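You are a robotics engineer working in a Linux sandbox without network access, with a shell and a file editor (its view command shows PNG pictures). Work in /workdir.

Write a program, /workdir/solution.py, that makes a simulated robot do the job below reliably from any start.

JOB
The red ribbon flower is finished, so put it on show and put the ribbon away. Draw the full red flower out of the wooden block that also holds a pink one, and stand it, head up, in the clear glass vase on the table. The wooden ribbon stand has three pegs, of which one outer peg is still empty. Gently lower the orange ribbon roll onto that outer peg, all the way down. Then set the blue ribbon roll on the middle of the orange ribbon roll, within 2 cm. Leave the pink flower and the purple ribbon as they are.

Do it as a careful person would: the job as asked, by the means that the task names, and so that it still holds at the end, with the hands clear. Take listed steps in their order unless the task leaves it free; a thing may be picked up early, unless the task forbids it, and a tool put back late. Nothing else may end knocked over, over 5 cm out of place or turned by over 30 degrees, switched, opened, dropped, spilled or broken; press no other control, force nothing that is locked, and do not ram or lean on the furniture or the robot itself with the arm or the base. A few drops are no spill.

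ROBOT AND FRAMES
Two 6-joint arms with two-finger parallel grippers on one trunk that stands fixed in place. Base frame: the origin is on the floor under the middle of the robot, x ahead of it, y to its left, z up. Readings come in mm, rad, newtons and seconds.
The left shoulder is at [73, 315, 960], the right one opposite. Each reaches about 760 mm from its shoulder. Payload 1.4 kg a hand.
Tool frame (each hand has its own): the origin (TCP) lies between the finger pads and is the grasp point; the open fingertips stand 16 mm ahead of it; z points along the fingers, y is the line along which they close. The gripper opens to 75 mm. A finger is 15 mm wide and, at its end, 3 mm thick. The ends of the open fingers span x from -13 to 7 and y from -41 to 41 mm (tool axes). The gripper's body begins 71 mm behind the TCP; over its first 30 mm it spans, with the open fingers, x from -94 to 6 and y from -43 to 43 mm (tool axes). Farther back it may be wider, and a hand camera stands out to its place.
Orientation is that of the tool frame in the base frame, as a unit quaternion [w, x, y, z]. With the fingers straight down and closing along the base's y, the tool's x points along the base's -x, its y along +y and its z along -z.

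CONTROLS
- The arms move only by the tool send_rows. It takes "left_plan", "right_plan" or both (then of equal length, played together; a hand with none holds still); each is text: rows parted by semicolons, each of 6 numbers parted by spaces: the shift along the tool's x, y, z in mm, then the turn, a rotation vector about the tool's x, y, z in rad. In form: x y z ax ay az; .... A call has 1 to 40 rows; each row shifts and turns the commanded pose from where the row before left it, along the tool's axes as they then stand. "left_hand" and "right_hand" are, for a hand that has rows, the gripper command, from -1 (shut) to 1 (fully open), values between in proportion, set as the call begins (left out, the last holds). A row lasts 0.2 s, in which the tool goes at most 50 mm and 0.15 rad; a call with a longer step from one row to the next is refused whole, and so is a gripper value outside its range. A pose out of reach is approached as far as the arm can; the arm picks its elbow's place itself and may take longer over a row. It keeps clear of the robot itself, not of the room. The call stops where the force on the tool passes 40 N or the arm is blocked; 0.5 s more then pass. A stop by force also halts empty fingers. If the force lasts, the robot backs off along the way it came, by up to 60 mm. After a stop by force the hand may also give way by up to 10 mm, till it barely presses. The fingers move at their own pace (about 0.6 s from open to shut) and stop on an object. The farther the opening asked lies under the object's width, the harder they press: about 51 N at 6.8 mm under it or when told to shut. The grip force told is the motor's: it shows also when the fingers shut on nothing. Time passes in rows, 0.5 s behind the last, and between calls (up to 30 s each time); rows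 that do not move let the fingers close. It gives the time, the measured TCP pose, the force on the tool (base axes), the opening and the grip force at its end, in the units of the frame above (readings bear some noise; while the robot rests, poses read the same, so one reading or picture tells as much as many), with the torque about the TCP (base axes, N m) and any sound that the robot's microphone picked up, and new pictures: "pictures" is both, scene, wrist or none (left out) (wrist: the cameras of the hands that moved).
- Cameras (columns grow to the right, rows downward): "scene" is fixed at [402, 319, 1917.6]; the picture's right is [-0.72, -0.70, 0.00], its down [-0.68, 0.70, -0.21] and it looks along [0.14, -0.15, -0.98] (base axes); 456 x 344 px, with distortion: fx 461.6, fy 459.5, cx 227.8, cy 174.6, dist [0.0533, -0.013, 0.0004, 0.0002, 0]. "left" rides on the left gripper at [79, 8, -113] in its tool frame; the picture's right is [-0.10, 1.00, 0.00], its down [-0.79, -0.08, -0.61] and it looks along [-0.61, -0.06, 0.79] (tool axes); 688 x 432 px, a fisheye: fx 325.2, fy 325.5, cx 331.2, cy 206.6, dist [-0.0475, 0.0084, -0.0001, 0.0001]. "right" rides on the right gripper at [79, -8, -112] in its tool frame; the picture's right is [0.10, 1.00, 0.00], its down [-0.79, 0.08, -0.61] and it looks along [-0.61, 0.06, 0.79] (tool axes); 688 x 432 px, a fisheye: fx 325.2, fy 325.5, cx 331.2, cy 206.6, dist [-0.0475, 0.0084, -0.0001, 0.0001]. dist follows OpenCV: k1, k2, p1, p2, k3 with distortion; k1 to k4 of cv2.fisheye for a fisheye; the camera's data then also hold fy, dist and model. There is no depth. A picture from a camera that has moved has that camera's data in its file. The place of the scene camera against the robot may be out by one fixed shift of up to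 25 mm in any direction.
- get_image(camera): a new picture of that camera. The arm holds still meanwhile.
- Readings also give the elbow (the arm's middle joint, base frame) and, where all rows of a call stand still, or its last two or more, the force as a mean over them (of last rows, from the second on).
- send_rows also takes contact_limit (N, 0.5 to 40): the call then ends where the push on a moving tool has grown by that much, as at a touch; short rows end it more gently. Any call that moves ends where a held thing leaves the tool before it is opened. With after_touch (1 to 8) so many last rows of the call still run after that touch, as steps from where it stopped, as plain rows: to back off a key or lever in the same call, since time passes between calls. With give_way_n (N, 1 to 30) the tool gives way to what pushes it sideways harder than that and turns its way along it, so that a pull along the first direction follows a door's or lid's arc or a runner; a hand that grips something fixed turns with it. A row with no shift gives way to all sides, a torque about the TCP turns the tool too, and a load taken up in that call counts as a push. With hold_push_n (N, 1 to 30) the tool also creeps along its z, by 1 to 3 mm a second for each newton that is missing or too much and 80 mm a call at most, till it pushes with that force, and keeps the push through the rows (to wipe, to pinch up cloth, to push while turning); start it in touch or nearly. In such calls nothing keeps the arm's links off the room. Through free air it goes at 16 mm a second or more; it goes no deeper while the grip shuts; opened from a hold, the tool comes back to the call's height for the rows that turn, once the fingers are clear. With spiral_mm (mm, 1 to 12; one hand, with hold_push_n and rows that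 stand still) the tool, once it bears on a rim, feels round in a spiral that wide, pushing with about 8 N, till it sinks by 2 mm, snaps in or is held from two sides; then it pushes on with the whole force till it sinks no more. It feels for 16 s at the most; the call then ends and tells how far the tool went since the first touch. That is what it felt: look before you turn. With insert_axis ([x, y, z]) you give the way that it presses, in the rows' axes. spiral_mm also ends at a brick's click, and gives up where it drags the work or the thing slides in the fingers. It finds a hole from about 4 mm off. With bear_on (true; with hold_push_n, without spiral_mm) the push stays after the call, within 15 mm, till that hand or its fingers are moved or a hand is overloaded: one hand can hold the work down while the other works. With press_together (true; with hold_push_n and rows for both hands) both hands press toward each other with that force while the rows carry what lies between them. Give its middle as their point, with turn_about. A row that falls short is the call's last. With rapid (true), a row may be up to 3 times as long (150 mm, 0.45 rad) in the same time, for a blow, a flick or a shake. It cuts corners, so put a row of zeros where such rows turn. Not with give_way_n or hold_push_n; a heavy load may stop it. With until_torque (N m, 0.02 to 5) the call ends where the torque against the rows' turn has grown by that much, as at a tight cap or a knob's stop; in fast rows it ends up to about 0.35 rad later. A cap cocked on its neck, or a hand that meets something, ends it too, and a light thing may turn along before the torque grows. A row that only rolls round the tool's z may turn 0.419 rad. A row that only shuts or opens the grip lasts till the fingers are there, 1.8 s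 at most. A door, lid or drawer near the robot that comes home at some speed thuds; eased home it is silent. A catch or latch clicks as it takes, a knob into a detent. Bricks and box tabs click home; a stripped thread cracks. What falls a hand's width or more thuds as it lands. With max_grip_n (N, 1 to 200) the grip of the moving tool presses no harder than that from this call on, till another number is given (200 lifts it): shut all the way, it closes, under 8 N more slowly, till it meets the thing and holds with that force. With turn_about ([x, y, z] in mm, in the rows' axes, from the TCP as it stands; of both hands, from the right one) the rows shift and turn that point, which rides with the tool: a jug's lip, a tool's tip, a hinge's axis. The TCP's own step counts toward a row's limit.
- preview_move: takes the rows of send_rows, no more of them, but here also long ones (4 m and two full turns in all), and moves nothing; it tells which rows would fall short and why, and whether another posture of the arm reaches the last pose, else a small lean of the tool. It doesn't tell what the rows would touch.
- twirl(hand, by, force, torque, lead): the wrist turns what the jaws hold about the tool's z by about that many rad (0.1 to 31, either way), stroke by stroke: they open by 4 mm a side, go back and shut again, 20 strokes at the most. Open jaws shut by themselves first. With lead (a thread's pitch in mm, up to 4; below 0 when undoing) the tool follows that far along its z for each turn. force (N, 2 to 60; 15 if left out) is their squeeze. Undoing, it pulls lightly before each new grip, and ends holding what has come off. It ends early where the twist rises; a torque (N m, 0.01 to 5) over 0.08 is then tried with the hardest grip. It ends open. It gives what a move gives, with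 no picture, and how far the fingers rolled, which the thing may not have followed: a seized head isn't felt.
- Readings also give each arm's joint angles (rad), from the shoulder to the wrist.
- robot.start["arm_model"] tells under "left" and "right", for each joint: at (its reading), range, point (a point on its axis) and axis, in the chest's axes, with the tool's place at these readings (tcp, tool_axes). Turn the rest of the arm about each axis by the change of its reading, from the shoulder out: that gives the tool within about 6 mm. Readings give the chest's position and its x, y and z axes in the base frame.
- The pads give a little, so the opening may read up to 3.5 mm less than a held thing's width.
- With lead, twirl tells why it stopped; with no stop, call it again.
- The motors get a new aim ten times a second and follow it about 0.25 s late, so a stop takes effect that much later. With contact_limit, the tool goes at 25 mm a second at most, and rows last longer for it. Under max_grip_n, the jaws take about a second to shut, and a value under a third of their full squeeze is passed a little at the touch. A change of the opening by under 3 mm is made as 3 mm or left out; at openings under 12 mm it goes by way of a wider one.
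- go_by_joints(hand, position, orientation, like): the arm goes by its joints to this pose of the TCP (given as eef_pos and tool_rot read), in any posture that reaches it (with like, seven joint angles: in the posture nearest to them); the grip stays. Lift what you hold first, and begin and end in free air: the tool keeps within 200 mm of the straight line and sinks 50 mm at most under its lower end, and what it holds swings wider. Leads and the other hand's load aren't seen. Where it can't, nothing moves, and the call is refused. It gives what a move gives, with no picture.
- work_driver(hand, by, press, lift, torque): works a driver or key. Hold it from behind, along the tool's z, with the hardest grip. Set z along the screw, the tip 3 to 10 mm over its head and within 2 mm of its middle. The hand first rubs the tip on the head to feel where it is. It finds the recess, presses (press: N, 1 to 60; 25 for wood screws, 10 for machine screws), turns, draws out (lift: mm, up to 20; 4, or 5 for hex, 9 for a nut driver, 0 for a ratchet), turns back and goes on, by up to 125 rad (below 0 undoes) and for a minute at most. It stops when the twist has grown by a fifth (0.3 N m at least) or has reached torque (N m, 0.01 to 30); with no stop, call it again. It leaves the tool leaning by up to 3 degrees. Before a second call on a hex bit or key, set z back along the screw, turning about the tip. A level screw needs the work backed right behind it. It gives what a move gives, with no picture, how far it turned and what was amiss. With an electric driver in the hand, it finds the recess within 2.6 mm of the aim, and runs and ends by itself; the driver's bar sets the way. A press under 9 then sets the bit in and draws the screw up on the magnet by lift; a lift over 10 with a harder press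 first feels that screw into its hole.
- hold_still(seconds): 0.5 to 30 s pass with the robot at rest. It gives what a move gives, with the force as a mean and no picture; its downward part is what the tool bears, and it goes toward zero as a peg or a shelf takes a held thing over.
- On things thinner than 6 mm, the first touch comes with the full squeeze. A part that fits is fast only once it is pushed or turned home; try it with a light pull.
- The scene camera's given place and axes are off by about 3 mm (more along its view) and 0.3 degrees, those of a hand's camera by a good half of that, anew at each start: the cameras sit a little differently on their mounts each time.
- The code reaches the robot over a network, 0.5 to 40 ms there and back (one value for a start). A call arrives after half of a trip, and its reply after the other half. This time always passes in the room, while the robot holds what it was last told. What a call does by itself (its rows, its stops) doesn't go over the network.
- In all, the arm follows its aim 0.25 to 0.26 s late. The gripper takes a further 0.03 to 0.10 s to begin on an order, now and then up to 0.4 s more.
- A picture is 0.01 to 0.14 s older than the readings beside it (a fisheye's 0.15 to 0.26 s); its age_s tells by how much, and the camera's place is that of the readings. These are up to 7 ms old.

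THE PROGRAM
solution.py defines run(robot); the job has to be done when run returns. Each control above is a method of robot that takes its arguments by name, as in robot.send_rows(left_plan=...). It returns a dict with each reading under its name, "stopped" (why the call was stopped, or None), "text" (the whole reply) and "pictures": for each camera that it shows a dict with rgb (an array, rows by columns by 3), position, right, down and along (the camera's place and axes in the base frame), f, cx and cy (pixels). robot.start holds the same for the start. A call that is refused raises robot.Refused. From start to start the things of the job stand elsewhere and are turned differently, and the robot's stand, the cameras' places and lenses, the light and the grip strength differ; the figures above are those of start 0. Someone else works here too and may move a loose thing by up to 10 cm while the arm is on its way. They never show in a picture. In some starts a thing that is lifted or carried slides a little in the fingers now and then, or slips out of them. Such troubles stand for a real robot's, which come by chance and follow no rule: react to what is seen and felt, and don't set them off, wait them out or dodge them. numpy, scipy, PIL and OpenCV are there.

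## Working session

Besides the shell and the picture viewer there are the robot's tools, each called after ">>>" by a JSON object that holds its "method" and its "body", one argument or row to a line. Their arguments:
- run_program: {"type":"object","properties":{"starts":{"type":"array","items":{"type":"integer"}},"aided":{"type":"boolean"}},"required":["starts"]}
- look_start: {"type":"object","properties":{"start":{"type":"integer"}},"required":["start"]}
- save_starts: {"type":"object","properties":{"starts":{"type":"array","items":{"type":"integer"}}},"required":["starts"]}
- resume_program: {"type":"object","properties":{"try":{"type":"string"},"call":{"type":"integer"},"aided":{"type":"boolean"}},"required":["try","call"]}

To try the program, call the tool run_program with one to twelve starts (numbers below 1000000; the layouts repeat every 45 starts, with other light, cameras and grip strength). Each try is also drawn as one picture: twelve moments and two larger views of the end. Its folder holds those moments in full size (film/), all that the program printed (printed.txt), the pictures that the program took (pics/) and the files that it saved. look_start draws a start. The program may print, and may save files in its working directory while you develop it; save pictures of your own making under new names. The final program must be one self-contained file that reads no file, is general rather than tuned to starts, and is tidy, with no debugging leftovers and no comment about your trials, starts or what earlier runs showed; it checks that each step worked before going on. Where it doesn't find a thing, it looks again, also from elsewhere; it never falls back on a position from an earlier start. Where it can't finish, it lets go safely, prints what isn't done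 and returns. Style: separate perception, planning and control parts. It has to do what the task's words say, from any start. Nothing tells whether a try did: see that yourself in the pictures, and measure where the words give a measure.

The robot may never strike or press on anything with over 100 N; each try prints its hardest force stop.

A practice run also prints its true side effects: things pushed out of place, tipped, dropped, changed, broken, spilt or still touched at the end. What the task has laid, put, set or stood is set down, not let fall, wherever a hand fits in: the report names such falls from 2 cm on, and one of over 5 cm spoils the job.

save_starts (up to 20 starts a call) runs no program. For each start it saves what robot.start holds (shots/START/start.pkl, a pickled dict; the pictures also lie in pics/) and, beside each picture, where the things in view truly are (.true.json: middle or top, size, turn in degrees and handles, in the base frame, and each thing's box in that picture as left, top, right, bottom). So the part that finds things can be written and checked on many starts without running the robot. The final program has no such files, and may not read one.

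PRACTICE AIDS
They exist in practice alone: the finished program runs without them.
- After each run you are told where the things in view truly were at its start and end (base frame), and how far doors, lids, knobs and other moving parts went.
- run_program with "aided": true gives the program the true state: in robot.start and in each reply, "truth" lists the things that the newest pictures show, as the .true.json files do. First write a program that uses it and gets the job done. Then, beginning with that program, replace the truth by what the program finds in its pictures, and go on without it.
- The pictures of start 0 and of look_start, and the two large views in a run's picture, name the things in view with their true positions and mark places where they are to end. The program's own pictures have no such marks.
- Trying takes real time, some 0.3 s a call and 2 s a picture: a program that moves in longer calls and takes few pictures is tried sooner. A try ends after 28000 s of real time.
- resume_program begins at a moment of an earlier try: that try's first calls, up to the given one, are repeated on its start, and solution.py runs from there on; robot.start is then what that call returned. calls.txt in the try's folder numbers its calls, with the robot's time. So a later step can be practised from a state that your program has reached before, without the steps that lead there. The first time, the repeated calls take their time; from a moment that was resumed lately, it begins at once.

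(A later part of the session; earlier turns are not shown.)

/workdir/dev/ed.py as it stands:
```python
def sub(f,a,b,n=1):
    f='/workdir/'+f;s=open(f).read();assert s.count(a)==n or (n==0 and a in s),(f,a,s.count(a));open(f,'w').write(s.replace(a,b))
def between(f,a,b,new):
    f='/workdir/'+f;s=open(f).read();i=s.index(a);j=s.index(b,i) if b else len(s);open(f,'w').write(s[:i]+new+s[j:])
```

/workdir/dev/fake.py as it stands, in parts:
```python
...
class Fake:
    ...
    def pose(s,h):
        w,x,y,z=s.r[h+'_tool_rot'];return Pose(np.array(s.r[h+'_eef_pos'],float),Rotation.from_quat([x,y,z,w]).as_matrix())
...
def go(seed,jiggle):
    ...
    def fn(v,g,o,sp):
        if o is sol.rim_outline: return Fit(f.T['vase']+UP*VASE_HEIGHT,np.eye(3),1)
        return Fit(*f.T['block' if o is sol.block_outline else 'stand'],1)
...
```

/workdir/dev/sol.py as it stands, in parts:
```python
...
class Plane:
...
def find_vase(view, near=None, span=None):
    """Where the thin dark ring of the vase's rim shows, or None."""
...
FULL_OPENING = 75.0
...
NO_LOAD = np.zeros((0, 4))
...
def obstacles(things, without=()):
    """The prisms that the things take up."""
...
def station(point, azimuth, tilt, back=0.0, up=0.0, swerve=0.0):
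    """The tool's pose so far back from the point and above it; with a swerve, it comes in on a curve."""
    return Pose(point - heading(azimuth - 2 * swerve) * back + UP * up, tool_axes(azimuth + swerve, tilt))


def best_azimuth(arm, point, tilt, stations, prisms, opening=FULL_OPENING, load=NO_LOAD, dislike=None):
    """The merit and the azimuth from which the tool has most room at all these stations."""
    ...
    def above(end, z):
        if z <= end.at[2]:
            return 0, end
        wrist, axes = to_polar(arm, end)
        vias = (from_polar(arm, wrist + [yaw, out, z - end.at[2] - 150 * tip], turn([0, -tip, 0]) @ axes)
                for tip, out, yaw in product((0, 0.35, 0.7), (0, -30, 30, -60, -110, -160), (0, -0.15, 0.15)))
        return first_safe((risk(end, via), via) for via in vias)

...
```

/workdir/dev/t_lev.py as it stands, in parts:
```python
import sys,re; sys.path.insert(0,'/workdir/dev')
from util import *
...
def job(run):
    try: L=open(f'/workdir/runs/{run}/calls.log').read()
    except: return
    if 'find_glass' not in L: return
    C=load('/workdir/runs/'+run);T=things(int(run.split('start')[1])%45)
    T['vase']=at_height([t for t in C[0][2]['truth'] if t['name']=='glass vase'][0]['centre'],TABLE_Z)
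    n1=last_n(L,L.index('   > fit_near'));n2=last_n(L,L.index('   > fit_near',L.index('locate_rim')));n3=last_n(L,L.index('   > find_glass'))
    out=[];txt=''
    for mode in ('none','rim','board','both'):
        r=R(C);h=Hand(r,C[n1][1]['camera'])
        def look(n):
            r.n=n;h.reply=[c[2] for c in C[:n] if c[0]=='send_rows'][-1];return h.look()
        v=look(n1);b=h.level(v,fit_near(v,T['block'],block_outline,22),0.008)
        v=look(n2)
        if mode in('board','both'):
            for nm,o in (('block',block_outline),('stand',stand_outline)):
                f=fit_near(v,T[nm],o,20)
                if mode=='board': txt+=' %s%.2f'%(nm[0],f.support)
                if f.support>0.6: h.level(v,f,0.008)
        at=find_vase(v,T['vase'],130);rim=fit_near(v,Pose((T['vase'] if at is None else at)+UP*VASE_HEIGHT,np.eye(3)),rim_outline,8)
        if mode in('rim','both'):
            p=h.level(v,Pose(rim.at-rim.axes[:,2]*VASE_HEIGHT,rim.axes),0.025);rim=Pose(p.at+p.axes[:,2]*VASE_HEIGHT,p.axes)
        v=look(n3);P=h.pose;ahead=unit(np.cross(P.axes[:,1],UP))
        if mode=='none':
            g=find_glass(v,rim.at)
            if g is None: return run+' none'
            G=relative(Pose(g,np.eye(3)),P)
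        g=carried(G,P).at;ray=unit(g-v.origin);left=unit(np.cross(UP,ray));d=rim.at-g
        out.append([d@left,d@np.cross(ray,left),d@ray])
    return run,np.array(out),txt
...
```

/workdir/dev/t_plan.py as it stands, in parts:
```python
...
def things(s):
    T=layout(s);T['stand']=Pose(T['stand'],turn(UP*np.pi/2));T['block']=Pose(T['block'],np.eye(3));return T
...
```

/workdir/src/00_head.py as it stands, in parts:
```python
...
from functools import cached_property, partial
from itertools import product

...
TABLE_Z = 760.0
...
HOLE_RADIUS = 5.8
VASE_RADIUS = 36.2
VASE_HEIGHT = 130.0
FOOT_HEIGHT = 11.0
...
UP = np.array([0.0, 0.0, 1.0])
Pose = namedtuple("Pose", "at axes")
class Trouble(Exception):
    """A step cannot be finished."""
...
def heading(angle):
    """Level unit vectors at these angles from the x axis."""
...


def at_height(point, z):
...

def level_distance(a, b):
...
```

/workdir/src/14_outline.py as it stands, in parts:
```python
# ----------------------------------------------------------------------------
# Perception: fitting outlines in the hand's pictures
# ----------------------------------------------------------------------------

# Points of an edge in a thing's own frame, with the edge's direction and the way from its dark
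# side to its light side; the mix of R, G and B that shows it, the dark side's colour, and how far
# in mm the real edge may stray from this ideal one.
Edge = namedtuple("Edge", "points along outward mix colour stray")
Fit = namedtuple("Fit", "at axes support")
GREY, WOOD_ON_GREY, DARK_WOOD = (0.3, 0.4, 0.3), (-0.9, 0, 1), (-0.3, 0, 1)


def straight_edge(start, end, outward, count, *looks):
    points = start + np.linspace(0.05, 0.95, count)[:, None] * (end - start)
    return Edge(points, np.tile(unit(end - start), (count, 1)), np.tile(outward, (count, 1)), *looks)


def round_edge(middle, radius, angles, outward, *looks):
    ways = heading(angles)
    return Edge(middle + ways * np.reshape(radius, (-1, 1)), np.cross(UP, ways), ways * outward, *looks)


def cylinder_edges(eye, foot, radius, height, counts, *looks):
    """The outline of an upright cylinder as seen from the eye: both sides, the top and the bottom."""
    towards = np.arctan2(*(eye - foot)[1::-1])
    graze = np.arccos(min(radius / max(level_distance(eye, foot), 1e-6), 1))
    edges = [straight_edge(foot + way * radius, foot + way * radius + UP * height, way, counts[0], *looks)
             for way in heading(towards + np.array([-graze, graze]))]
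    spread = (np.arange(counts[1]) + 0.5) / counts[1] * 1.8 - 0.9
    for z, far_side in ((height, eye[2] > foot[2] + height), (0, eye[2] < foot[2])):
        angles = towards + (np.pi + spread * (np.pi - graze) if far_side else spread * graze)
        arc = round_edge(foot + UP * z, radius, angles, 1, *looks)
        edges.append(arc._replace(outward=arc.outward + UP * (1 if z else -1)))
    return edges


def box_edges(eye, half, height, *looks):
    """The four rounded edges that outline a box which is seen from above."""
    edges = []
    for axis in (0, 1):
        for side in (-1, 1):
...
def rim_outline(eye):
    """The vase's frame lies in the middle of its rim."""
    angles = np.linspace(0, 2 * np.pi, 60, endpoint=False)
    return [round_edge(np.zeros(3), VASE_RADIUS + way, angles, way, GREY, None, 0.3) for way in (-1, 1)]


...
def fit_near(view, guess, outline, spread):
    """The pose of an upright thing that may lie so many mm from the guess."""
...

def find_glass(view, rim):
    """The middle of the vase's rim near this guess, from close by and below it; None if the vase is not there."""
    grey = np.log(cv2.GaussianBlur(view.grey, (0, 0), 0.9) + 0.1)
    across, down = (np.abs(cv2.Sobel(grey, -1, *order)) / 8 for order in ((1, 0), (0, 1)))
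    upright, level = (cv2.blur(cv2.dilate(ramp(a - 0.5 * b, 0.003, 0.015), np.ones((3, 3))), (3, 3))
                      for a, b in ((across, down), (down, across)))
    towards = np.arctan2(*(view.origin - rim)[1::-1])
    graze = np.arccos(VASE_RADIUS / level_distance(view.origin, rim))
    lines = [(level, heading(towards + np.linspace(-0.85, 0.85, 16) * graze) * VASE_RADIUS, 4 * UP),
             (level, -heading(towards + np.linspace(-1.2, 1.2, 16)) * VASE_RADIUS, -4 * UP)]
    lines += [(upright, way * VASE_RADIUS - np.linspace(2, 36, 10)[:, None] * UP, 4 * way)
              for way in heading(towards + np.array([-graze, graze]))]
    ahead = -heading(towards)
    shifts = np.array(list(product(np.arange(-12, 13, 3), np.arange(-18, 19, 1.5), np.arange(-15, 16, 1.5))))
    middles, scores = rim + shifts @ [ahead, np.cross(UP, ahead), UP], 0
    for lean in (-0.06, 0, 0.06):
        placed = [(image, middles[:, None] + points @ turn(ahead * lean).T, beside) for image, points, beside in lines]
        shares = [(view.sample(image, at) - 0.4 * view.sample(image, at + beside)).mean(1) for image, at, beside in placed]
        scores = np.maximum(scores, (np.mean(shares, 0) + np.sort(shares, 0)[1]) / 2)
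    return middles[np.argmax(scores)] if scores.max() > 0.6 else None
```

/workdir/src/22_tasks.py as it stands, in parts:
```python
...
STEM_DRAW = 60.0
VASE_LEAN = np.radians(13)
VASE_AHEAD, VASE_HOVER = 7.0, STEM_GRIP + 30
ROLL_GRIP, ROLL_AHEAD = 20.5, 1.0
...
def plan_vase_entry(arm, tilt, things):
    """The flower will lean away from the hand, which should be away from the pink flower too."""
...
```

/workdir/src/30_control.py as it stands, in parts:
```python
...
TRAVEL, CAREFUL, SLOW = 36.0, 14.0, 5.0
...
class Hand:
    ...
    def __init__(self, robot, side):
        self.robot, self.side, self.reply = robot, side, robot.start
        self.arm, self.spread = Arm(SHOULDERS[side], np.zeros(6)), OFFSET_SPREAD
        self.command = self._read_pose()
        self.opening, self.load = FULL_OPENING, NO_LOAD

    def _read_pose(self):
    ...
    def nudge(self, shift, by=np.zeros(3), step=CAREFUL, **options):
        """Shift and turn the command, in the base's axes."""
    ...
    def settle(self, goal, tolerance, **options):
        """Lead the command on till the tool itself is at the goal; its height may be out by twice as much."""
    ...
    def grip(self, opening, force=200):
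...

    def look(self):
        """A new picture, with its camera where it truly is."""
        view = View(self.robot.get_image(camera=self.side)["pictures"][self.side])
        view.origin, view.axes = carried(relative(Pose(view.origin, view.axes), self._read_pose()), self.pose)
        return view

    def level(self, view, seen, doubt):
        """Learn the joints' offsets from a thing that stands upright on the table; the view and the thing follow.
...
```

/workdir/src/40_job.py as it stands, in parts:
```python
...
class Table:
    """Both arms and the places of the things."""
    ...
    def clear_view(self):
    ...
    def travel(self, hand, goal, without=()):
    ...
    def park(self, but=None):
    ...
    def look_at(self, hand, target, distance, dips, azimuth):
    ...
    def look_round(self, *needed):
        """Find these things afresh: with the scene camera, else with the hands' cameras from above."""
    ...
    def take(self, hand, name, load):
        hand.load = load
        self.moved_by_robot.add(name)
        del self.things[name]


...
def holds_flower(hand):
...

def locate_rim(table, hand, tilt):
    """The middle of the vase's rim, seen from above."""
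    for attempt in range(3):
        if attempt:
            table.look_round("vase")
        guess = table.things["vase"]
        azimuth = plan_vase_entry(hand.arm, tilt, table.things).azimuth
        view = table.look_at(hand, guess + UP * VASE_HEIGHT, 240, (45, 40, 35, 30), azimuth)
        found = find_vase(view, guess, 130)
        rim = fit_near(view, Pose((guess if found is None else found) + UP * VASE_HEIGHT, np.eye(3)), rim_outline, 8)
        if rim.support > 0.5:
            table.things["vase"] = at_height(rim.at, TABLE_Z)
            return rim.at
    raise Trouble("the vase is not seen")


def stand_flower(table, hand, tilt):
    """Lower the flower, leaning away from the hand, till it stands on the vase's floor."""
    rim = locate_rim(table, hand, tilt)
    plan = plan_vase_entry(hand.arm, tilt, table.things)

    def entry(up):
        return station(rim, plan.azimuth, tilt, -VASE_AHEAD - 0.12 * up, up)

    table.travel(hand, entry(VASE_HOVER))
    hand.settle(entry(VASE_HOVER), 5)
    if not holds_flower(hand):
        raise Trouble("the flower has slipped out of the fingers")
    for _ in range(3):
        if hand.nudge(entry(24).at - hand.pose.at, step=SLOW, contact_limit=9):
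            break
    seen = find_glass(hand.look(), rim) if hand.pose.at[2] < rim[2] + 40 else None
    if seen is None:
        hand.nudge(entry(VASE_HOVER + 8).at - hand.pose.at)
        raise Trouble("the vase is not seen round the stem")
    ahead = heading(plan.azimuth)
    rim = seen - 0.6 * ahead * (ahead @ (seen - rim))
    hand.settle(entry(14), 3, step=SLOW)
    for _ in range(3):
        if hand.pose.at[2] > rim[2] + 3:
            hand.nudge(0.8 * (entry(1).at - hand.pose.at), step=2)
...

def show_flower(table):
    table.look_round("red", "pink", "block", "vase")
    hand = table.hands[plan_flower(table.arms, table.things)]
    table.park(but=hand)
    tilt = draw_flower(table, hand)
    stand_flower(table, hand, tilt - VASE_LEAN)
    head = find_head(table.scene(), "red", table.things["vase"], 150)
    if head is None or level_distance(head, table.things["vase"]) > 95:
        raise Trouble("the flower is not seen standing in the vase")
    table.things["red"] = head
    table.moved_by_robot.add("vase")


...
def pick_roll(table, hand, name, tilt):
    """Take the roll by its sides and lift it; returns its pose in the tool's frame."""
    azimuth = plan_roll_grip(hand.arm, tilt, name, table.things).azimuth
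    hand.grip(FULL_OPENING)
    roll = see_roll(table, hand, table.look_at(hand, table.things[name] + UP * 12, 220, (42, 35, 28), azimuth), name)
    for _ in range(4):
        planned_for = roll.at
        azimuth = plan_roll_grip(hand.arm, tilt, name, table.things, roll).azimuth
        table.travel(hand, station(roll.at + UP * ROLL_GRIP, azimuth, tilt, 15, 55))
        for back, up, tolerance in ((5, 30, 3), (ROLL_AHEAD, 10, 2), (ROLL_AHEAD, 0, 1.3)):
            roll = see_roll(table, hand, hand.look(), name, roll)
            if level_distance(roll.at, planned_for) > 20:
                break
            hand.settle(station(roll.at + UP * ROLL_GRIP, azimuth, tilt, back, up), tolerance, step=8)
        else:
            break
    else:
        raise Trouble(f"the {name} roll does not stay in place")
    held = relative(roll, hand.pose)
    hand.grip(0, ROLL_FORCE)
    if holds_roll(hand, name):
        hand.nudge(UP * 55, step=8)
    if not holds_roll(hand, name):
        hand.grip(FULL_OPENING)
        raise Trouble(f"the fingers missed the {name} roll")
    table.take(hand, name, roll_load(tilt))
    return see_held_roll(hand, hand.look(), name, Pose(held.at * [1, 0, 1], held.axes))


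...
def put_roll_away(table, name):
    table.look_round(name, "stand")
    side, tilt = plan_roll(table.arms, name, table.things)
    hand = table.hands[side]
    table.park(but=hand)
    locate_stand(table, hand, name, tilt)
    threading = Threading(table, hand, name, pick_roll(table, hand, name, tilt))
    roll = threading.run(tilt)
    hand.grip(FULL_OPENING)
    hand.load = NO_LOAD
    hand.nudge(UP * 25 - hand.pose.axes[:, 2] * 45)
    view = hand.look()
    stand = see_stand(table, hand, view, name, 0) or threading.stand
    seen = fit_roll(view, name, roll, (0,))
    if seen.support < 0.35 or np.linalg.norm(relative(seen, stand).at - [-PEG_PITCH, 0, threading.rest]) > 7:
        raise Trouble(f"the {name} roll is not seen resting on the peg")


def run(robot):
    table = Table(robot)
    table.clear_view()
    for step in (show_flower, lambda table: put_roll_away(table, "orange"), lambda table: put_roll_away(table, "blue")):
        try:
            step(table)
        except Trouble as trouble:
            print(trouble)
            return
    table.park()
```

View /workdir/view/a.png

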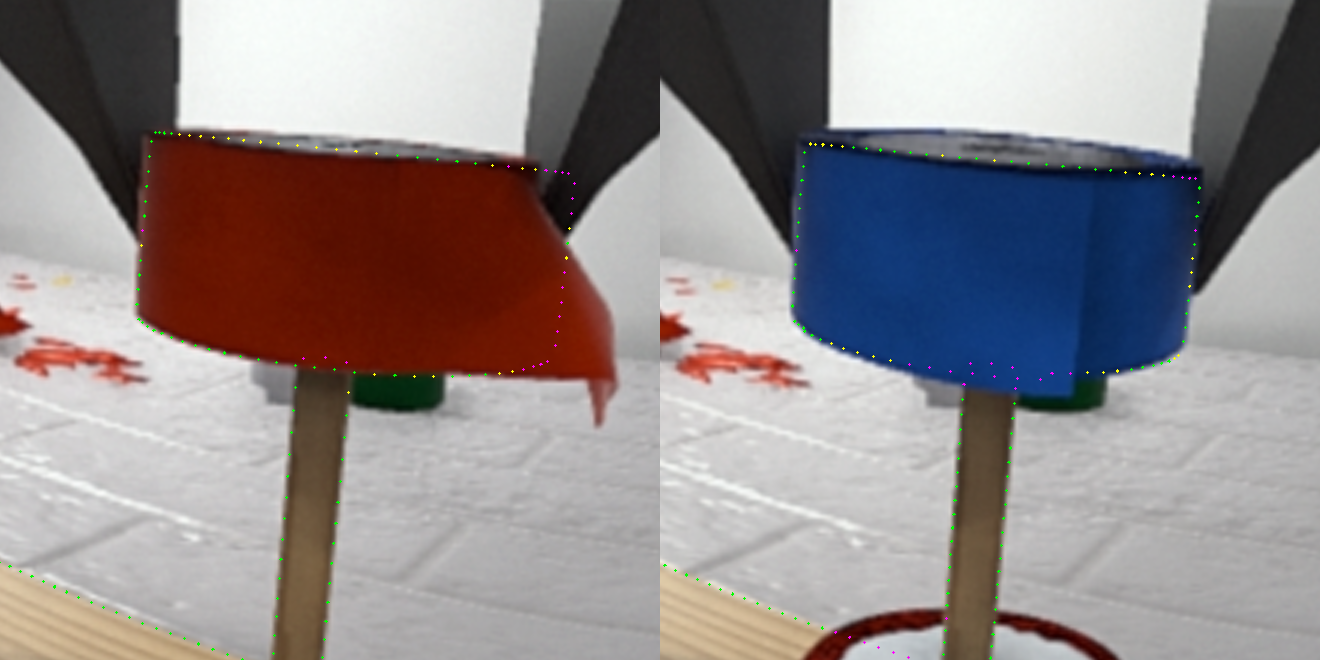

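```bash
cd /workdir && cat > /tmp/e.py <<'EOF'
import sys; sys.path.insert(0,'/workdir/dev')
from ed import *
f='src/00_head.py'
sub(f,'VASE_RADIUS = 36.2\n','VASE_RADIUS, VASE_BORE = 36.2, 34.5\n')
sub(f,'from itertools import product','from itertools import combinations, product')
f='src/14_outline.py'
sub(f,'''    """The vase's frame lies in the middle of its rim."""
''','')
sub(f,'round_edge(np.zeros(3), VASE_RADIUS + way','round_edge(UP * VASE_HEIGHT, VASE_RADIUS + way')
s=open('/workdir/'+f).read();i=s.index('def find_glass');open('/workdir/'+f,'w').write(s[:i]+s[i:].replace('VASE_RADIUS','VASE_BORE'))
sub(f,'np.arange(-12, 13, 3)','np.arange(-14, 15, 2)')
f='src/22_tasks.py'
sub(f,'np.radians(13)','np.radians(11)')
sub(f,'VASE_HOVER = 7.0,','VASE_HOVER = 4.0,')
open('/workdir/'+f,'a').write('''def plan_lay_down(arm, things, load, tilt, height):
    """The tool's pose at this height over the roomiest of the spots between the things."""
    places = [place.at if isinstance(place, Pose) else place for place in things.values()]
    spots = [at_height((a + b) / 2, TABLE_Z + height) for a, b in combinations(places, 2)]
    (_, azimuth), spot = max(((best_azimuth(arm, spot, tilt, [(0, 0), (0, 50)], obstacles(things), load=load), spot)
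                              for spot in spots), key=lambda option: option[0])
    return station(spot, azimuth, tilt)


''')
f='src/30_control.py'
sub(f,'''        self.opening, self.load = FULL_OPENING, NO_LOAD
''','''        self.opening = FULL_OPENING
        self.holding, self.load = None, NO_LOAD
''')
sub(f,'''    def look(self):''','''    def release(self, opening):
        self.grip(opening)
        self.holding, self.load = None, NO_LOAD

    def look(self):''')
f='src/40_job.py'
sub(f,'''        hand.load = load
''','''        hand.holding, hand.load = name, load
''')
between(f,'def locate_rim','def show_flower','''def locate_rim(table, hand, tilt):
    """The middle of the vase's rim, seen from above."""
    for attempt in range(3):
        if attempt:
            table.look_round("vase")
        guess = table.things["vase"]
        azimuth = plan_vase_entry(hand.arm, tilt, table.things).azimuth
        view = table.look_at(hand, guess + UP * VASE_HEIGHT, 240, (45, 40, 35, 30), azimuth)
        found = find_vase(view, guess, 130)
        vase = fit_near(view, Pose(guess if found is None else found, np.eye(3)), rim_outline, 8)
        if vase.support > 0.5:
            vase = hand.level(view, vase, 0.025)
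            rim = vase.at + vase.axes[:, 2] * VASE_HEIGHT
            table.things["vase"] = at_height(rim, TABLE_Z)
            return rim
    raise Trouble("the vase is not seen")


def stand_flower(table, hand, tilt):
    """Lower the flower, leaning away from the hand, till it stands on the vase's floor."""
    def entry(up):
        return station(rim, azimuth, tilt, -VASE_AHEAD - 0.1 * up, up)

    rim = None
    for _ in range(4):
        last_rim, rim = rim, locate_rim(table, hand, tilt)
        azimuth = plan_vase_entry(hand.arm, tilt, table.things).azimuth
        table.travel(hand, entry(VASE_HOVER))
        hand.settle(entry(VASE_HOVER), 5)
        if not holds_flower(hand):
            raise Trouble("the flower has slipped out of the fingers")
        if any(hand.nudge(entry(24).at - hand.pose.at, step=SLOW, contact_limit=9) for _ in range(3)):
            seen = find_glass(hand.look(), rim)
            if seen is not None or (last_rim is not None and level_distance(last_rim, rim) < 8):
                rim = rim if seen is None else seen
                break
        hand.nudge(entry(VASE_HOVER + 20).at - hand.pose.at)
    else:
        raise Trouble("the stem does not go into the vase")
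    hand.settle(entry(14), 3, step=SLOW)
    for _ in range(3):
        if hand.pose.at[2] > rim[2] + 4:
            hand.nudge(0.8 * (entry(2).at - hand.pose.at), step=2)
    hand.release(20)
    hand.nudge(UP * (max(hand.lag, 0) + 12), step=8)
    hand.nudge(UP * 5 - hand.pose.axes[:, 2] * 70)
    table.things["red"] = table.things["vase"] + heading(azimuth) * 55


''')
sub(f,'table.look_round(name, "stand")','table.look_round(name, *{"stand"} - set(table.things))')
sub(f,'''    hand.grip(FULL_OPENING)
    hand.load = NO_LOAD
''','''    hand.release(FULL_OPENING)
''')
between(f,'def run(robot)',None,'''# ----------------------------------------------------------------------------
# The job: its steps, and what happens when one goes wrong
# ----------------------------------------------------------------------------

TRIES = 4


def lay_down(table, hand):
    """Set what the hand holds on a free spot of the table, so that it can be looked for afresh."""
    name = hand.holding
    if hand.width > 0.3:
        tilt, height = (np.radians(12), 32) if name == "red" else (np.arccos(-hand.pose.axes[2, 2]), ROLL_GRIP)
        spot = plan_lay_down(hand.arm, table.things, hand.load, tilt, height)
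        table.travel(hand, Pose(spot.at + UP * 50, spot.axes))
        hand.settle(spot, 2.5, step=SLOW)
    hand.release(FULL_OPENING)
    hand.nudge(UP * 60)
    table.moved_by_robot.discard(name)


def succeeds(table, step):
    for _ in range(TRIES):
        try:
            step(table)
            return True
        except Trouble as trouble:
            print("Trouble:", trouble)
            for hand in table.hands.values():
                if hand.holding:
                    lay_down(table, hand)
    return False


def run(robot):
    table = Table(robot)
    table.clear_view()
    if not succeeds(table, show_flower):
        print("Not done: the red flower is not in the vase.")
    if not succeeds(table, partial(put_roll_away, name="orange")):
        print("Not done: the orange and the blue roll are not on the peg.")
    elif not succeeds(table, partial(put_roll_away, name="blue")):
        print("Not done: the blue roll is not on the orange one.")
    table.park()
''')
EOF
python3 /tmp/e.py; dev/build.sh; sed -i "s/if o is sol.rim_outline: return Fit(f.T\['vase'\]+UP\*VASE_HEIGHT,/if o is sol.rim_outline: return Fit(f.T['vase'],/" dev/fake.py; OMP_NUM_THREADS=1 python3 dev/fake.py '[0,26]';  OMP_NUM_THREADS=1 python3 dev/t_lev.py 2>&1 | tail -1; sed -i "s/rim=fit_near(v,Pose((T\['vase'\] if at is None else at)+UP\*VASE_HEIGHT,np.eye(3)),rim_outline,8)/rim=fit_near(v,Pose((T['vase'] if at is None else at),np.eye(3)),rim_outline,8);rim=Pose(rim.at+rim.axes[:,2]*VASE_HEIGHT,rim.axes)/; s/for mode in ('none','rim','board','both')/for mode in ('none','rim')/" dev/t_lev.py; OMP_NUM_THREADS=1 python3 dev/t_lev.py $(ls runs | tail -18)
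```

```text
  0        rows 573 cpu 7 gap 1 /pick_roll leeway 8 /park/travel 
 26        rows 550 cpu 5 gap 11 /pick_roll leeway 9 /run 
nan
022_start60 [ -1.6  -4.8   7.0] [  0.3  -3.2   4.4] 
022_start61 [ -2.9  -5.5  -3.1] [ -0.1  -4.5  -3.0] 
022_start62 [  0.0  -4.8   1.0] [  2.7  -3.2  -0.5] 
022_start63 [ -4.8 -11.0   4.6] [  0.5  -6.5   0.4] 
022_start64 [ -3.0  -4.8   1.0] [  0.2  -1.9  -3.9] 
022_start65 [  4.8  -4.2   4.2] [  7.1   4.7  -5.0] 
022_start66 none
022_start67 [ -1.6  -3.8   3.2] [  1.2  -2.9   1.9] 
022_start68 [ -3.3 -11.5   8.1] [  3.5  -4.3   1.7] 
022_start69 [  1.5  -4.4  -1.0] [  0.7  -4.7  -0.1] 
022_start70 [ -0.0  -7.7   3.5] [  1.3  -3.8  -1.0] 
023_start63 [ -4.7 -11.8   2.3] [  1.0  -8.0  -1.4] 
023_start65 [  6.2  -5.2   2.6] [  8.4  -0.6  -7.3] 
023_start68 [ -1.6  -9.4   5.6] [  6.1  -4.6  -0.9] 
023_start69 [  1.5  -5.2  -3.6] [  0.5  -5.6  -2.5] 
023_start70 [  1.6  -9.1   3.1] [  3.0  -6.3  -0.1] 
023_start71 [  3.2 -10.5   2.3] [  2.2  -7.7  -0.7] 
[[ -0.3  -7.1   2.6]
 [  2.4  -3.9  -1.1]]
[[  3.2   2.8   3.1]
 [  2.6   3.0   2.7]]
```

>>> {"method": "run_program", "body": {
  "starts": [72,73,74,75,76,77,78,79,80,81,82,83],
  "aided": true
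}}

```text
start 72: the program ran to its end; ended at 270 s after 165 calls; force stops 0; side effects: none; picture: runs/024_start72/film.png
truly, at the start (base frame, mm): finished flower middle [621.0, 330.0, 868.0], turned -90.0 degrees; glass vase middle [667.0, 235.0, 825.0], turned 178.0 degrees; ribbon roll middle [473.0, -230.0, 772.0], turned 137.0 degrees; third ribbon stand peg top [630.0, -115.0, 776.0], turned -90.0 degrees; ribbon roll middle [522.0, -100.0, 772.0], turned -32.0 degrees; ribbon end middle [457.0, -249.0, 773.0], its own corners [[448.0, -217.0, 760.0], [486.0, -263.0, 760.0], [486.0, -263.0, 785.0], [448.0, -217.0, 785.0]], 14% lying open; finished flower middle [471.0, 330.0, 868.0], turned -90.0 degrees; glued petal middle [455.0, 356.0, 954.0], its own corners [[465.0, 353.0, 949.0], [458.0, 368.0, 962.0], [443.0, 361.0, 962.0], [450.0, 346.0, 949.0]], 84% lying open; glued petal middle [476.0, 304.0, 955.0], its own corners [[466.0, 307.0, 950.0], [471.0, 292.0, 964.0], [487.0, 298.0, 965.0], [482.0, 313.0, 951.0]], 81% lying open; glued petal middle [466.0, 350.0, 966.0], its own corners [[474.0, 347.0, 959.0], [473.0, 353.0, 979.0], [457.0, 353.0, 978.0], [458.0, 346.0, 958.0]], 42% lying open; glued petal middle [483.0, 353.0, 955.0], its own corners [[486.0, 342.0, 951.0], [495.0, 355.0, 965.0], [482.0, 365.0, 964.0], [473.0, 352.0, 950.0]], 78% lying open; glued petal middle [486.0, 330.0, 967.0], its own corners [[483.0, 322.0, 959.0], [489.0, 322.0, 979.0], [488.0, 338.0, 979.0], [483.0, 338.0, 959.0]], 37% lying open; glued petal middle [495.0, 326.0, 956.0], its own corners [[487.0, 319.0, 950.0], [502.0, 317.0, 965.0], [504.0, 333.0, 966.0], [490.0, 335.0, 950.0]], 80% lying open; flower stand middle [550.0, 330.0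, 785.0], turned -90.0 degrees; ribbon end middle [550.0, -97.0, 773.0], its own corners [[547.0, -116.0, 760.0], [547.0, -79.0, 760.0], [547.0, -79.0, 785.0], [547.0, -116.0, 785.0]], 15% lying open; glued petal middle [589.0, 334.0, 954.0], its own corners [[596.0, 341.0, 949.0], [581.0, 343.0, 963.0], [579.0, 327.0, 962.0], [595.0, 325.0, 949.0]], 83% lying open
truly, at the end (base frame, mm): finished flower middle [682.0, 239.0, 858.0], turned -18.0 degrees; glass vase middle [667.0, 235.0, 825.0], turned 178.0 degrees; ribbon roll middle [642.0, -112.0, 789.0], turned 119.0 degrees; third ribbon stand peg top [642.0, -111.0, 776.0], turned -88.0 degrees; ribbon roll middle [643.0, -111.0, 814.0], turned -25.0 degrees; glued petal middle [439.0, 333.0, 954.0], its own corners [[446.0, 341.0, 949.0], [431.0, 343.0, 963.0], [429.0, 326.0, 962.0], [445.0, 324.0, 949.0]], 84% lying open; glued petal middle [455.0, 356.0, 954.0], its own corners [[465.0, 353.0, 949.0], [458.0, 368.0, 962.0], [443.0, 361.0, 962.0], [450.0, 346.0, 949.0]], 85% lying open; glued petal middle [466.0, 350.0, 966.0], its own corners [[474.0, 347.0, 959.0], [473.0, 353.0, 979.0], [457.0, 352.0, 978.0], [458.0, 346.0, 958.0]], 42% lying open; glued petal middle [451.0, 306.0, 954.0], its own corners [[448.0, 316.0, 948.0], [439.0, 304.0, 963.0], [453.0, 294.0, 963.0], [462.0, 308.0, 950.0]], 82% lying open; glued petal middle [483.0, 353.0, 955.0], its own corners [[486.0, 342.0, 951.0], [495.0, 355.0, 965.0], [482.0, 365.0, 964.0], [473.0, 352.0, 950.0]], 78% lying open; glued petal middle [486.0, 330.0, 967.0], its own corners [[483.0, 322.0, 959.0], [489.0, 322.0, 979.0], [488.0, 338.0, 979.0], [483.0, 338.0, 959.0]], 36% lying open; finished flower middle [471.0, 330.0, 868.0], turned -90.0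 degrees; glued petal middle [476.0, 304.0, 955.0], its own corners [[466.0, 307.0, 950.0], [471.0, 292.0, 964.0], [487.0, 298.0, 965.0], [482.0, 313.0, 951.0]], 81% lying open; glued petal middle [495.0, 326.0, 956.0], its own corners [[487.0, 319.0, 950.0], [502.0, 317.0, 965.0], [504.0, 333.0, 966.0], [490.0, 335.0, 950.0]], 80% lying open; flower stand middle [550.0, 330.0, 785.0], turned -90.0 degrees

start 73: the program ran to its end; ended at 239 s after 133 calls; force stops 0; side effects: none; picture: runs/024_start73/film.png
truly, at the start (base frame, mm): finished flower middle [621.0, 230.0, 868.0], turned -90.0 degrees; glass vase middle [615.0, 76.0, 825.0], turned 62.0 degrees; ribbon roll middle [478.0, -293.0, 772.0], turned 26.0 degrees; third ribbon stand peg top [630.0, -215.0, 776.0], turned -90.0 degrees; ribbon roll middle [466.0, -171.0, 772.0], turned -155.0 degrees; ribbon end middle [466.0, -271.0, 773.0], its own corners [[499.0, -274.0, 760.0], [443.0, -293.0, 760.0], [443.0, -293.0, 785.0], [499.0, -274.0, 785.0]], 16% lying open; glued petal middle [439.0, 233.0, 954.0], its own corners [[446.0, 241.0, 949.0], [431.0, 243.0, 963.0], [429.0, 226.0, 962.0], [445.0, 224.0, 949.0]], 84% lying open; ribbon end middle [453.0, -196.0, 773.0], its own corners [[440.0, -183.0, 760.0], [470.0, -204.0, 760.0], [470.0, -204.0, 785.0], [440.0, -183.0, 785.0]], 17% lying open; glued petal middle [455.0, 256.0, 954.0], its own corners [[465.0, 253.0, 949.0], [458.0, 268.0, 962.0], [443.0, 261.0, 962.0], [450.0, 246.0, 949.0]], 84% lying open; glued petal middle [446.0, 230.0, 965.0], its own corners [[450.0, 238.0, 958.0], [443.0, 238.0, 977.0], [443.0, 222.0, 977.0], [450.0, 222.0, 958.0]], 44% lying open; finished flower middle [471.0, 230.0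, 868.0], turned -90.0 degrees; glued petal middle [466.0, 250.0, 966.0], its own corners [[474.0, 247.0, 959.0], [473.0, 253.0, 979.0], [457.0, 253.0, 978.0], [458.0, 246.0, 958.0]], 42% lying open; glued petal middle [451.0, 206.0, 954.0], its own corners [[448.0, 216.0, 948.0], [439.0, 204.0, 963.0], [453.0, 194.0, 963.0], [462.0, 208.0, 950.0]], 82% lying open; glued petal middle [483.0, 253.0, 955.0], its own corners [[486.0, 242.0, 951.0], [495.0, 255.0, 965.0], [482.0, 265.0, 964.0], [473.0, 252.0, 950.0]], 78% lying open; glued petal middle [465.0, 211.0, 966.0], its own corners [[457.0, 214.0, 958.0], [456.0, 208.0, 978.0], [472.0, 207.0, 979.0], [474.0, 213.0, 959.0]], 38% lying open; glued petal middle [476.0, 204.0, 955.0], its own corners [[466.0, 207.0, 950.0], [471.0, 192.0, 964.0], [487.0, 198.0, 965.0], [482.0, 213.0, 951.0]], 81% lying open
truly, at the end (base frame, mm): finished flower middle [621.0, 230.0, 868.0], turned -90.0 degrees; glass vase middle [615.0, 76.0, 825.0], turned 62.0 degrees; ribbon roll middle [631.0, -216.0, 788.0], turned 75.0 degrees; third ribbon stand peg top [630.0, -215.0, 776.0], turned -90.0 degrees; ribbon roll middle [630.0, -215.0, 813.0], turned -168.0 degrees; glued petal middle [455.0, 256.0, 954.0], its own corners [[465.0, 253.0, 949.0], [458.0, 268.0, 962.0], [443.0, 261.0, 962.0], [450.0, 246.0, 949.0]], 84% lying open; glued petal middle [439.0, 233.0, 954.0], its own corners [[446.0, 241.0, 949.0], [431.0, 243.0, 963.0], [429.0, 226.0, 962.0], [445.0, 224.0, 949.0]], 84% lying open; glued petal middle [466.0, 250.0, 966.0], its own corners [[474.0, 247.0, 959.0], [473.0, 253.0, 979.0], [457.0, 253.0, 978.0], [458.0, 246.0, 958.0]], 42% lying open; glued petal middle [446.0, 230.0, 965.0], its own corners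 [[450.0, 238.0, 958.0], [443.0, 238.0, 977.0], [443.0, 222.0, 977.0], [450.0, 222.0, 958.0]], 44% lying open; glued petal middle [483.0, 253.0, 955.0], its own corners [[486.0, 242.0, 951.0], [495.0, 255.0, 965.0], [482.0, 265.0, 964.0], [473.0, 252.0, 950.0]], 78% lying open; glued petal middle [451.0, 206.0, 954.0], its own corners [[448.0, 216.0, 948.0], [439.0, 204.0, 963.0], [453.0, 194.0, 963.0], [462.0, 208.0, 950.0]], 82% lying open; glued petal middle [486.0, 230.0, 967.0], its own corners [[483.0, 222.0, 959.0], [489.0, 222.0, 979.0], [488.0, 238.0, 979.0], [483.0, 238.0, 959.0]], 37% lying open; glued petal middle [465.0, 211.0, 966.0], its own corners [[457.0, 214.0, 958.0], [456.0, 208.0, 978.0], [472.0, 207.0, 979.0], [474.0, 213.0, 959.0]], 38% lying open; finished flower middle [471.0, 230.0, 868.0], turned -90.0 degrees; glued petal middle [495.0, 226.0, 956.0], its own corners [[487.0, 219.0, 950.0], [502.0, 217.0, 965.0], [504.0, 233.0, 966.0], [490.0, 235.0, 950.0]], 80% lying open; glued petal middle [476.0, 204.0, 955.0], its own corners [[466.0, 207.0, 950.0], [471.0, 192.0, 964.0], [487.0, 198.0, 965.0], [482.0, 213.0, 951.0]], 81% lying open
Trouble: the red flower's stem is not where it was
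Trouble: the red flower's stem is not where it was
Trouble: the red flower's stem is not where it was
Trouble: the red flower's stem is not where it was
Not done: the red flower is not in the vase.

start 74: the program ran to its end; ended at 321 s after 165 calls; force stops 0; side effects: none; picture: runs/024_start74/film.png
truly, at the start (base frame, mm): finished flower middle [521.0, 330.0, 868.0], turned -90.0 degrees; glass vase middle [561.0, 200.0, 825.0], turned 169.0 degrees; ribbon roll middle [393.0, -98.0, 772.0], turned 65.0 degrees; third ribbon stand peg top [530.0, -115.0, 776.0], turned -90.0 degrees; ribbon roll middle [364.0, 1.0, 772.0], turned -162.0 degrees; glued petal middle [355.0, 356.0, 954.0], its own corners [[365.0, 353.0, 949.0], [358.0, 368.0, 962.0], [343.0, 361.0, 962.0], [350.0, 346.0, 949.0]], 84% lying open; ribbon end middle [370.0, -88.0, 773.0], its own corners [[398.0, -70.0, 760.0], [366.0, -120.0, 760.0], [366.0, -120.0, 785.0], [398.0, -70.0, 785.0]], 16% lying open; glued petal middle [366.0, 350.0, 966.0], its own corners [[374.0, 347.0, 959.0], [373.0, 353.0, 979.0], [357.0, 353.0, 978.0], [358.0, 346.0, 958.0]], 42% lying open; glued petal middle [383.0, 353.0, 955.0], its own corners [[386.0, 342.0, 951.0], [395.0, 355.0, 965.0], [382.0, 365.0, 964.0], [373.0, 352.0, 950.0]], 78% lying open; glued petal middle [339.0, 333.0, 954.0], its own corners [[346.0, 341.0, 949.0], [331.0, 343.0, 963.0], [329.0, 326.0, 962.0], [345.0, 324.0, 949.0]], 84% lying open; finished flower middle [371.0, 330.0, 868.0], turned -90.0 degrees; glued petal middle [347.0, 330.0, 965.0], its own corners [[350.0, 338.0, 958.0], [343.0, 338.0, 977.0], [343.0, 322.0, 977.0], [350.0, 322.0, 958.0]], 44% lying open; glued petal middle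 [386.0, 330.0, 967.0], its own corners [[383.0, 322.0, 959.0], [389.0, 322.0, 979.0], [388.0, 338.0, 979.0], [383.0, 338.0, 959.0]], 37% lying open; sponge middle [645.0, -280.0, 776.0]; glued petal middle [395.0, 326.0, 956.0], its own corners [[387.0, 319.0, 950.0], [402.0, 317.0, 965.0], [404.0, 333.0, 966.0], [390.0, 335.0, 950.0]], 80% lying open; glued petal middle [351.0, 306.0, 954.0], its own corners [[348.0, 316.0, 948.0], [339.0, 304.0, 963.0], [353.0, 294.0, 963.0], [362.0, 308.0, 950.0]], 82% lying open
truly, at the end (base frame, mm): finished flower middle [577.0, 206.0, 858.0], turned -30.0 degrees; glass vase middle [561.0, 200.0, 825.0], turned 169.0 degrees; ribbon roll middle [531.0, -116.0, 788.0], turned 40.0 degrees; third ribbon stand peg top [530.0, -115.0, 776.0], turned -90.0 degrees; ribbon roll middle [530.0, -116.0, 813.0], turned -165.0 degrees; glued petal middle [355.0, 356.0, 954.0], its own corners [[365.0, 353.0, 949.0], [358.0, 368.0, 962.0], [343.0, 361.0, 962.0], [350.0, 346.0, 949.0]], 85% lying open; glued petal middle [339.0, 333.0, 954.0], its own corners [[346.0, 341.0, 949.0], [331.0, 343.0, 963.0], [329.0, 326.0, 962.0], [345.0, 324.0, 949.0]], 84% lying open; glued petal middle [366.0, 350.0, 966.0], its own corners [[374.0, 347.0, 959.0], [373.0, 353.0, 979.0], [357.0, 353.0, 978.0], [358.0, 346.0, 958.0]], 42% lying open; glued petal middle [347.0, 330.0, 965.0], its own corners [[350.0, 338.0, 958.0], [343.0, 338.0, 977.0], [343.0, 322.0, 977.0], [350.0, 322.0, 958.0]], 44% lying open; glued petal middle [383.0, 353.0, 955.0], its own corners [[386.0, 342.0, 951.0], [395.0, 355.0, 965.0], [382.0, 365.0, 964.0], [373.0, 352.0, 950.0]], 78% lying open; glued petal middle [351.0, 306.0, 954.0], its own corners [[348.0, 316.0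, 948.0], [339.0, 304.0, 963.0], [353.0, 294.0, 963.0], [362.0, 308.0, 950.0]], 82% lying open; glued petal middle [386.0, 330.0, 967.0], its own corners [[383.0, 322.0, 959.0], [389.0, 322.0, 979.0], [388.0, 338.0, 979.0], [383.0, 338.0, 959.0]], 37% lying open; glued petal middle [365.0, 311.0, 966.0], its own corners [[357.0, 314.0, 958.0], [356.0, 308.0, 978.0], [372.0, 307.0, 979.0], [374.0, 313.0, 959.0]], 38% lying open; glued petal middle [395.0, 326.0, 956.0], its own corners [[387.0, 319.0, 950.0], [402.0, 317.0, 965.0], [404.0, 333.0, 966.0], [390.0, 335.0, 950.0]], 80% lying open; finished flower middle [371.0, 330.0, 868.0], turned -90.0 degrees; glued petal middle [376.0, 304.0, 955.0], its own corners [[366.0, 307.0, 950.0], [371.0, 292.0, 964.0], [387.0, 298.0, 965.0], [382.0, 313.0, 951.0]], 81% lying open
Trouble: the flower is not seen standing in the vase
Trouble: cannot find: red
Trouble: cannot find: red
Trouble: cannot find: red
Not done: the red flower is not in the vase.

start 75: the program ran to its end; ended at 257 s after 153 calls; force stops 0; side effects: none; picture: runs/024_start75/film.png
truly, at the start (base frame, mm): finished flower middle [671.0, 280.0, 868.0], turned -90.0 degrees; glass vase middle [540.0, 52.0, 825.0], turned -54.0 degrees; ribbon roll middle [613.0, -282.0, 772.0], turned -22.0 degrees; third ribbon stand peg top [680.0, -165.0, 776.0], turned -90.0 degrees; ribbon roll middle [547.0, -51.0, 772.0], turned 170.0 degrees; glued petal middle [489.0, 283.0, 954.0], its own corners [[496.0, 291.0, 949.0], [481.0, 293.0, 963.0], [479.0, 276.0, 962.0], [495.0, 274.0, 949.0]], 84% lying open; glued petal middle [496.0, 280.0, 965.0], its own corners [[500.0, 288.0, 958.0], [493.0, 288.0, 977.0], [493.0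, 272.0, 977.0], [500.0, 272.0, 958.0]], 44% lying open; glued petal middle [505.0, 306.0, 954.0], its own corners [[515.0, 303.0, 949.0], [508.0, 318.0, 962.0], [493.0, 311.0, 962.0], [500.0, 296.0, 949.0]], 84% lying open; glued petal middle [501.0, 256.0, 954.0], its own corners [[498.0, 266.0, 948.0], [489.0, 254.0, 963.0], [503.0, 244.0, 963.0], [512.0, 258.0, 950.0]], 82% lying open; finished flower middle [521.0, 280.0, 868.0], turned -90.0 degrees; glued petal middle [516.0, 300.0, 966.0], its own corners [[524.0, 297.0, 959.0], [523.0, 303.0, 979.0], [507.0, 303.0, 978.0], [508.0, 296.0, 958.0]], 42% lying open; glued petal middle [515.0, 261.0, 966.0], its own corners [[507.0, 264.0, 958.0], [506.0, 258.0, 978.0], [522.0, 257.0, 979.0], [524.0, 263.0, 959.0]], 38% lying open; glued petal middle [526.0, 254.0, 955.0], its own corners [[516.0, 257.0, 950.0], [521.0, 242.0, 964.0], [537.0, 248.0, 965.0], [532.0, 263.0, 951.0]], 81% lying open; glued petal middle [533.0, 303.0, 955.0], its own corners [[536.0, 292.0, 951.0], [545.0, 305.0, 965.0], [532.0, 315.0, 964.0], [523.0, 302.0, 950.0]], 78% lying open; glued petal middle [536.0, 280.0, 967.0], its own corners [[533.0, 272.0, 959.0], [539.0, 272.0, 979.0], [538.0, 288.0, 979.0], [533.0, 288.0, 959.0]], 37% lying open; glued petal middle [545.0, 276.0, 956.0], its own corners [[537.0, 269.0, 950.0], [552.0, 267.0, 965.0], [554.0, 283.0, 966.0], [540.0, 285.0, 950.0]], 80% lying open
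truly, at the end (base frame, mm): finished flower middle [555.0, 46.0, 858.0], turned -64.0 degrees; glass vase middle [540.0, 52.0, 825.0], turned -54.0 degrees; ribbon roll middle [677.0, -169.0, 788.0], turned 23.0 degrees; third ribbon stand peg top [676.0, -168.0, 776.0], turned -91.0 degrees; ribbon roll middle [677.0, -169.0, 813.0], turned 98.0 degrees; glued petal middle [489.0, 283.0, 954.0], its own corners [[496.0, 291.0, 949.0], [481.0, 293.0, 963.0], [479.0, 276.0, 962.0], [495.0, 274.0, 949.0]], 84% lying open; glued petal middle [505.0, 306.0, 954.0], its own corners [[515.0, 303.0, 949.0], [508.0, 318.0, 962.0], [493.0, 311.0, 962.0], [500.0, 296.0, 949.0]], 85% lying open; glued petal middle [496.0, 280.0, 965.0], its own corners [[500.0, 288.0, 958.0], [493.0, 288.0, 977.0], [493.0, 272.0, 977.0], [500.0, 272.0, 958.0]], 44% lying open; glued petal middle [516.0, 300.0, 966.0], its own corners [[524.0, 297.0, 959.0], [523.0, 303.0, 979.0], [507.0, 303.0, 978.0], [508.0, 296.0, 958.0]], 42% lying open; glued petal middle [501.0, 256.0, 954.0], its own corners [[498.0, 266.0, 948.0], [489.0, 254.0, 963.0], [503.0, 244.0, 963.0], [512.0, 258.0, 950.0]], 82% lying open; glued petal middle [533.0, 303.0, 955.0], its own corners [[536.0, 292.0, 951.0], [545.0, 305.0, 965.0], [532.0, 315.0, 964.0], [523.0, 302.0, 950.0]], 78% lying open; glued petal middle [515.0, 261.0, 966.0], its own corners [[507.0, 264.0, 958.0], [506.0, 258.0, 978.0], [522.0, 257.0, 979.0], [524.0, 263.0, 959.0]], 38% lying open; glued petal middle [536.0, 280.0, 967.0], its own corners [[533.0, 272.0, 959.0], [539.0, 272.0, 979.0], [538.0, 288.0, 979.0], [533.0, 288.0, 959.0]], 37% lying open; finished flower middle [521.0, 280.0, 868.0], turned -90.0 degrees; glued petal middle [526.0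, 254.0, 955.0], its own corners [[516.0, 257.0, 950.0], [521.0, 242.0, 964.0], [537.0, 248.0, 965.0], [532.0, 263.0, 951.0]], 81% lying open; glued petal middle [545.0, 276.0, 956.0], its own corners [[537.0, 269.0, 950.0], [552.0, 267.0, 965.0], [554.0, 283.0, 966.0], [540.0, 285.0, 950.0]], 80% lying open

start 76: the program ran to its end; ended at 222 s after 142 calls; force stops 0; side effects: none; picture: runs/024_start76/film.png
truly, at the start (base frame, mm): finished flower middle [671.0, 280.0, 868.0], turned -90.0 degrees; glass vase middle [667.0, 166.0, 825.0], turned 136.0 degrees; ribbon roll middle [514.0, -211.0, 772.0], turned 148.0 degrees; third ribbon stand peg top [680.0, -165.0, 776.0], turned -90.0 degrees; ribbon roll middle [542.0, -41.0, 772.0], turned 56.0 degrees; ribbon end middle [501.0, -232.0, 773.0], its own corners [[487.0, -203.0, 760.0], [532.0, -241.0, 760.0], [532.0, -241.0, 785.0], [487.0, -203.0, 785.0]], 16% lying open; glued petal middle [489.0, 283.0, 954.0], its own corners [[496.0, 291.0, 949.0], [481.0, 293.0, 963.0], [479.0, 276.0, 962.0], [495.0, 274.0, 949.0]], 84% lying open; glued petal middle [505.0, 306.0, 954.0], its own corners [[515.0, 303.0, 949.0], [508.0, 318.0, 962.0], [493.0, 311.0, 962.0], [500.0, 296.0, 949.0]], 84% lying open; glued petal middle [501.0, 256.0, 954.0], its own corners [[498.0, 266.0, 948.0], [489.0, 254.0, 963.0], [503.0, 244.0, 963.0], [512.0, 258.0, 950.0]], 82% lying open; finished flower middle [521.0, 280.0, 868.0], turned -90.0 degrees; glued petal middle [516.0, 300.0, 966.0], its own corners [[524.0, 297.0, 959.0], [523.0, 303.0, 979.0], [507.0, 303.0, 978.0], [508.0, 296.0, 958.0]], 42% lying open; glued petal middle [526.0, 254.0, 955.0], its own corners [[516.0, 257.0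, 950.0], [521.0, 242.0, 964.0], [537.0, 248.0, 965.0], [532.0, 263.0, 951.0]], 81% lying open; glued petal middle [533.0, 303.0, 955.0], its own corners [[536.0, 292.0, 951.0], [545.0, 305.0, 965.0], [532.0, 315.0, 964.0], [523.0, 302.0, 950.0]], 78% lying open; glued petal middle [536.0, 280.0, 967.0], its own corners [[533.0, 272.0, 959.0], [539.0, 272.0, 979.0], [538.0, 288.0, 979.0], [533.0, 288.0, 959.0]], 37% lying open; glued petal middle [545.0, 276.0, 956.0], its own corners [[537.0, 269.0, 950.0], [552.0, 267.0, 965.0], [554.0, 283.0, 966.0], [540.0, 285.0, 950.0]], 80% lying open; flower stand middle [600.0, 280.0, 785.0], turned -90.0 degrees
truly, at the end (base frame, mm): finished flower middle [683.0, 167.0, 858.0], turned -24.0 degrees; glass vase middle [667.0, 166.0, 825.0], turned 136.0 degrees; ribbon roll middle [682.0, -166.0, 788.0], turned -166.0 degrees; third ribbon stand peg top [681.0, -165.0, 776.0], turned -90.0 degrees; ribbon roll middle [682.0, -166.0, 813.0], turned 21.0 degrees; glued petal middle [488.0, 283.0, 954.0], its own corners [[495.0, 291.0, 949.0], [480.0, 292.0, 962.0], [478.0, 276.0, 962.0], [494.0, 274.0, 949.0]], 83% lying open; glued petal middle [504.0, 306.0, 954.0], its own corners [[514.0, 303.0, 949.0], [507.0, 317.0, 962.0], [492.0, 310.0, 962.0], [499.0, 296.0, 949.0]], 83% lying open; glued petal middle [515.0, 299.0, 966.0], its own corners [[523.0, 296.0, 959.0], [522.0, 302.0, 979.0], [506.0, 302.0, 978.0], [507.0, 296.0, 958.0]], 41% lying open; glued petal middle [500.0, 256.0, 954.0], its own corners [[497.0, 266.0, 948.0], [488.0, 253.0, 963.0], [502.0, 244.0, 963.0], [511.0, 257.0, 950.0]], 83% lying open; glued petal middle [532.0, 302.0, 956.0], its own corners [[535.0, 292.0, 951.0], [544.0, 305.0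, 965.0], [531.0, 314.0, 964.0], [522.0, 302.0, 950.0]], 78% lying open; glued petal middle [535.0, 280.0, 967.0], its own corners [[532.0, 271.0, 959.0], [538.0, 272.0, 979.0], [537.0, 288.0, 979.0], [532.0, 288.0, 959.0]], 39% lying open; finished flower middle [520.0, 280.0, 868.0], turned -90.0 degrees; glued petal middle [525.0, 253.0, 955.0], its own corners [[515.0, 257.0, 950.0], [520.0, 242.0, 964.0], [536.0, 248.0, 965.0], [531.0, 263.0, 951.0]], 81% lying open; glued petal middle [544.0, 276.0, 956.0], its own corners [[536.0, 268.0, 950.0], [551.0, 266.0, 965.0], [553.0, 283.0, 966.0], [539.0, 285.0, 950.0]], 80% lying open

start 77: the program ran to its end; ended at 198 s after 133 calls; force stops 0; side effects: none; picture: runs/024_start77/film.png
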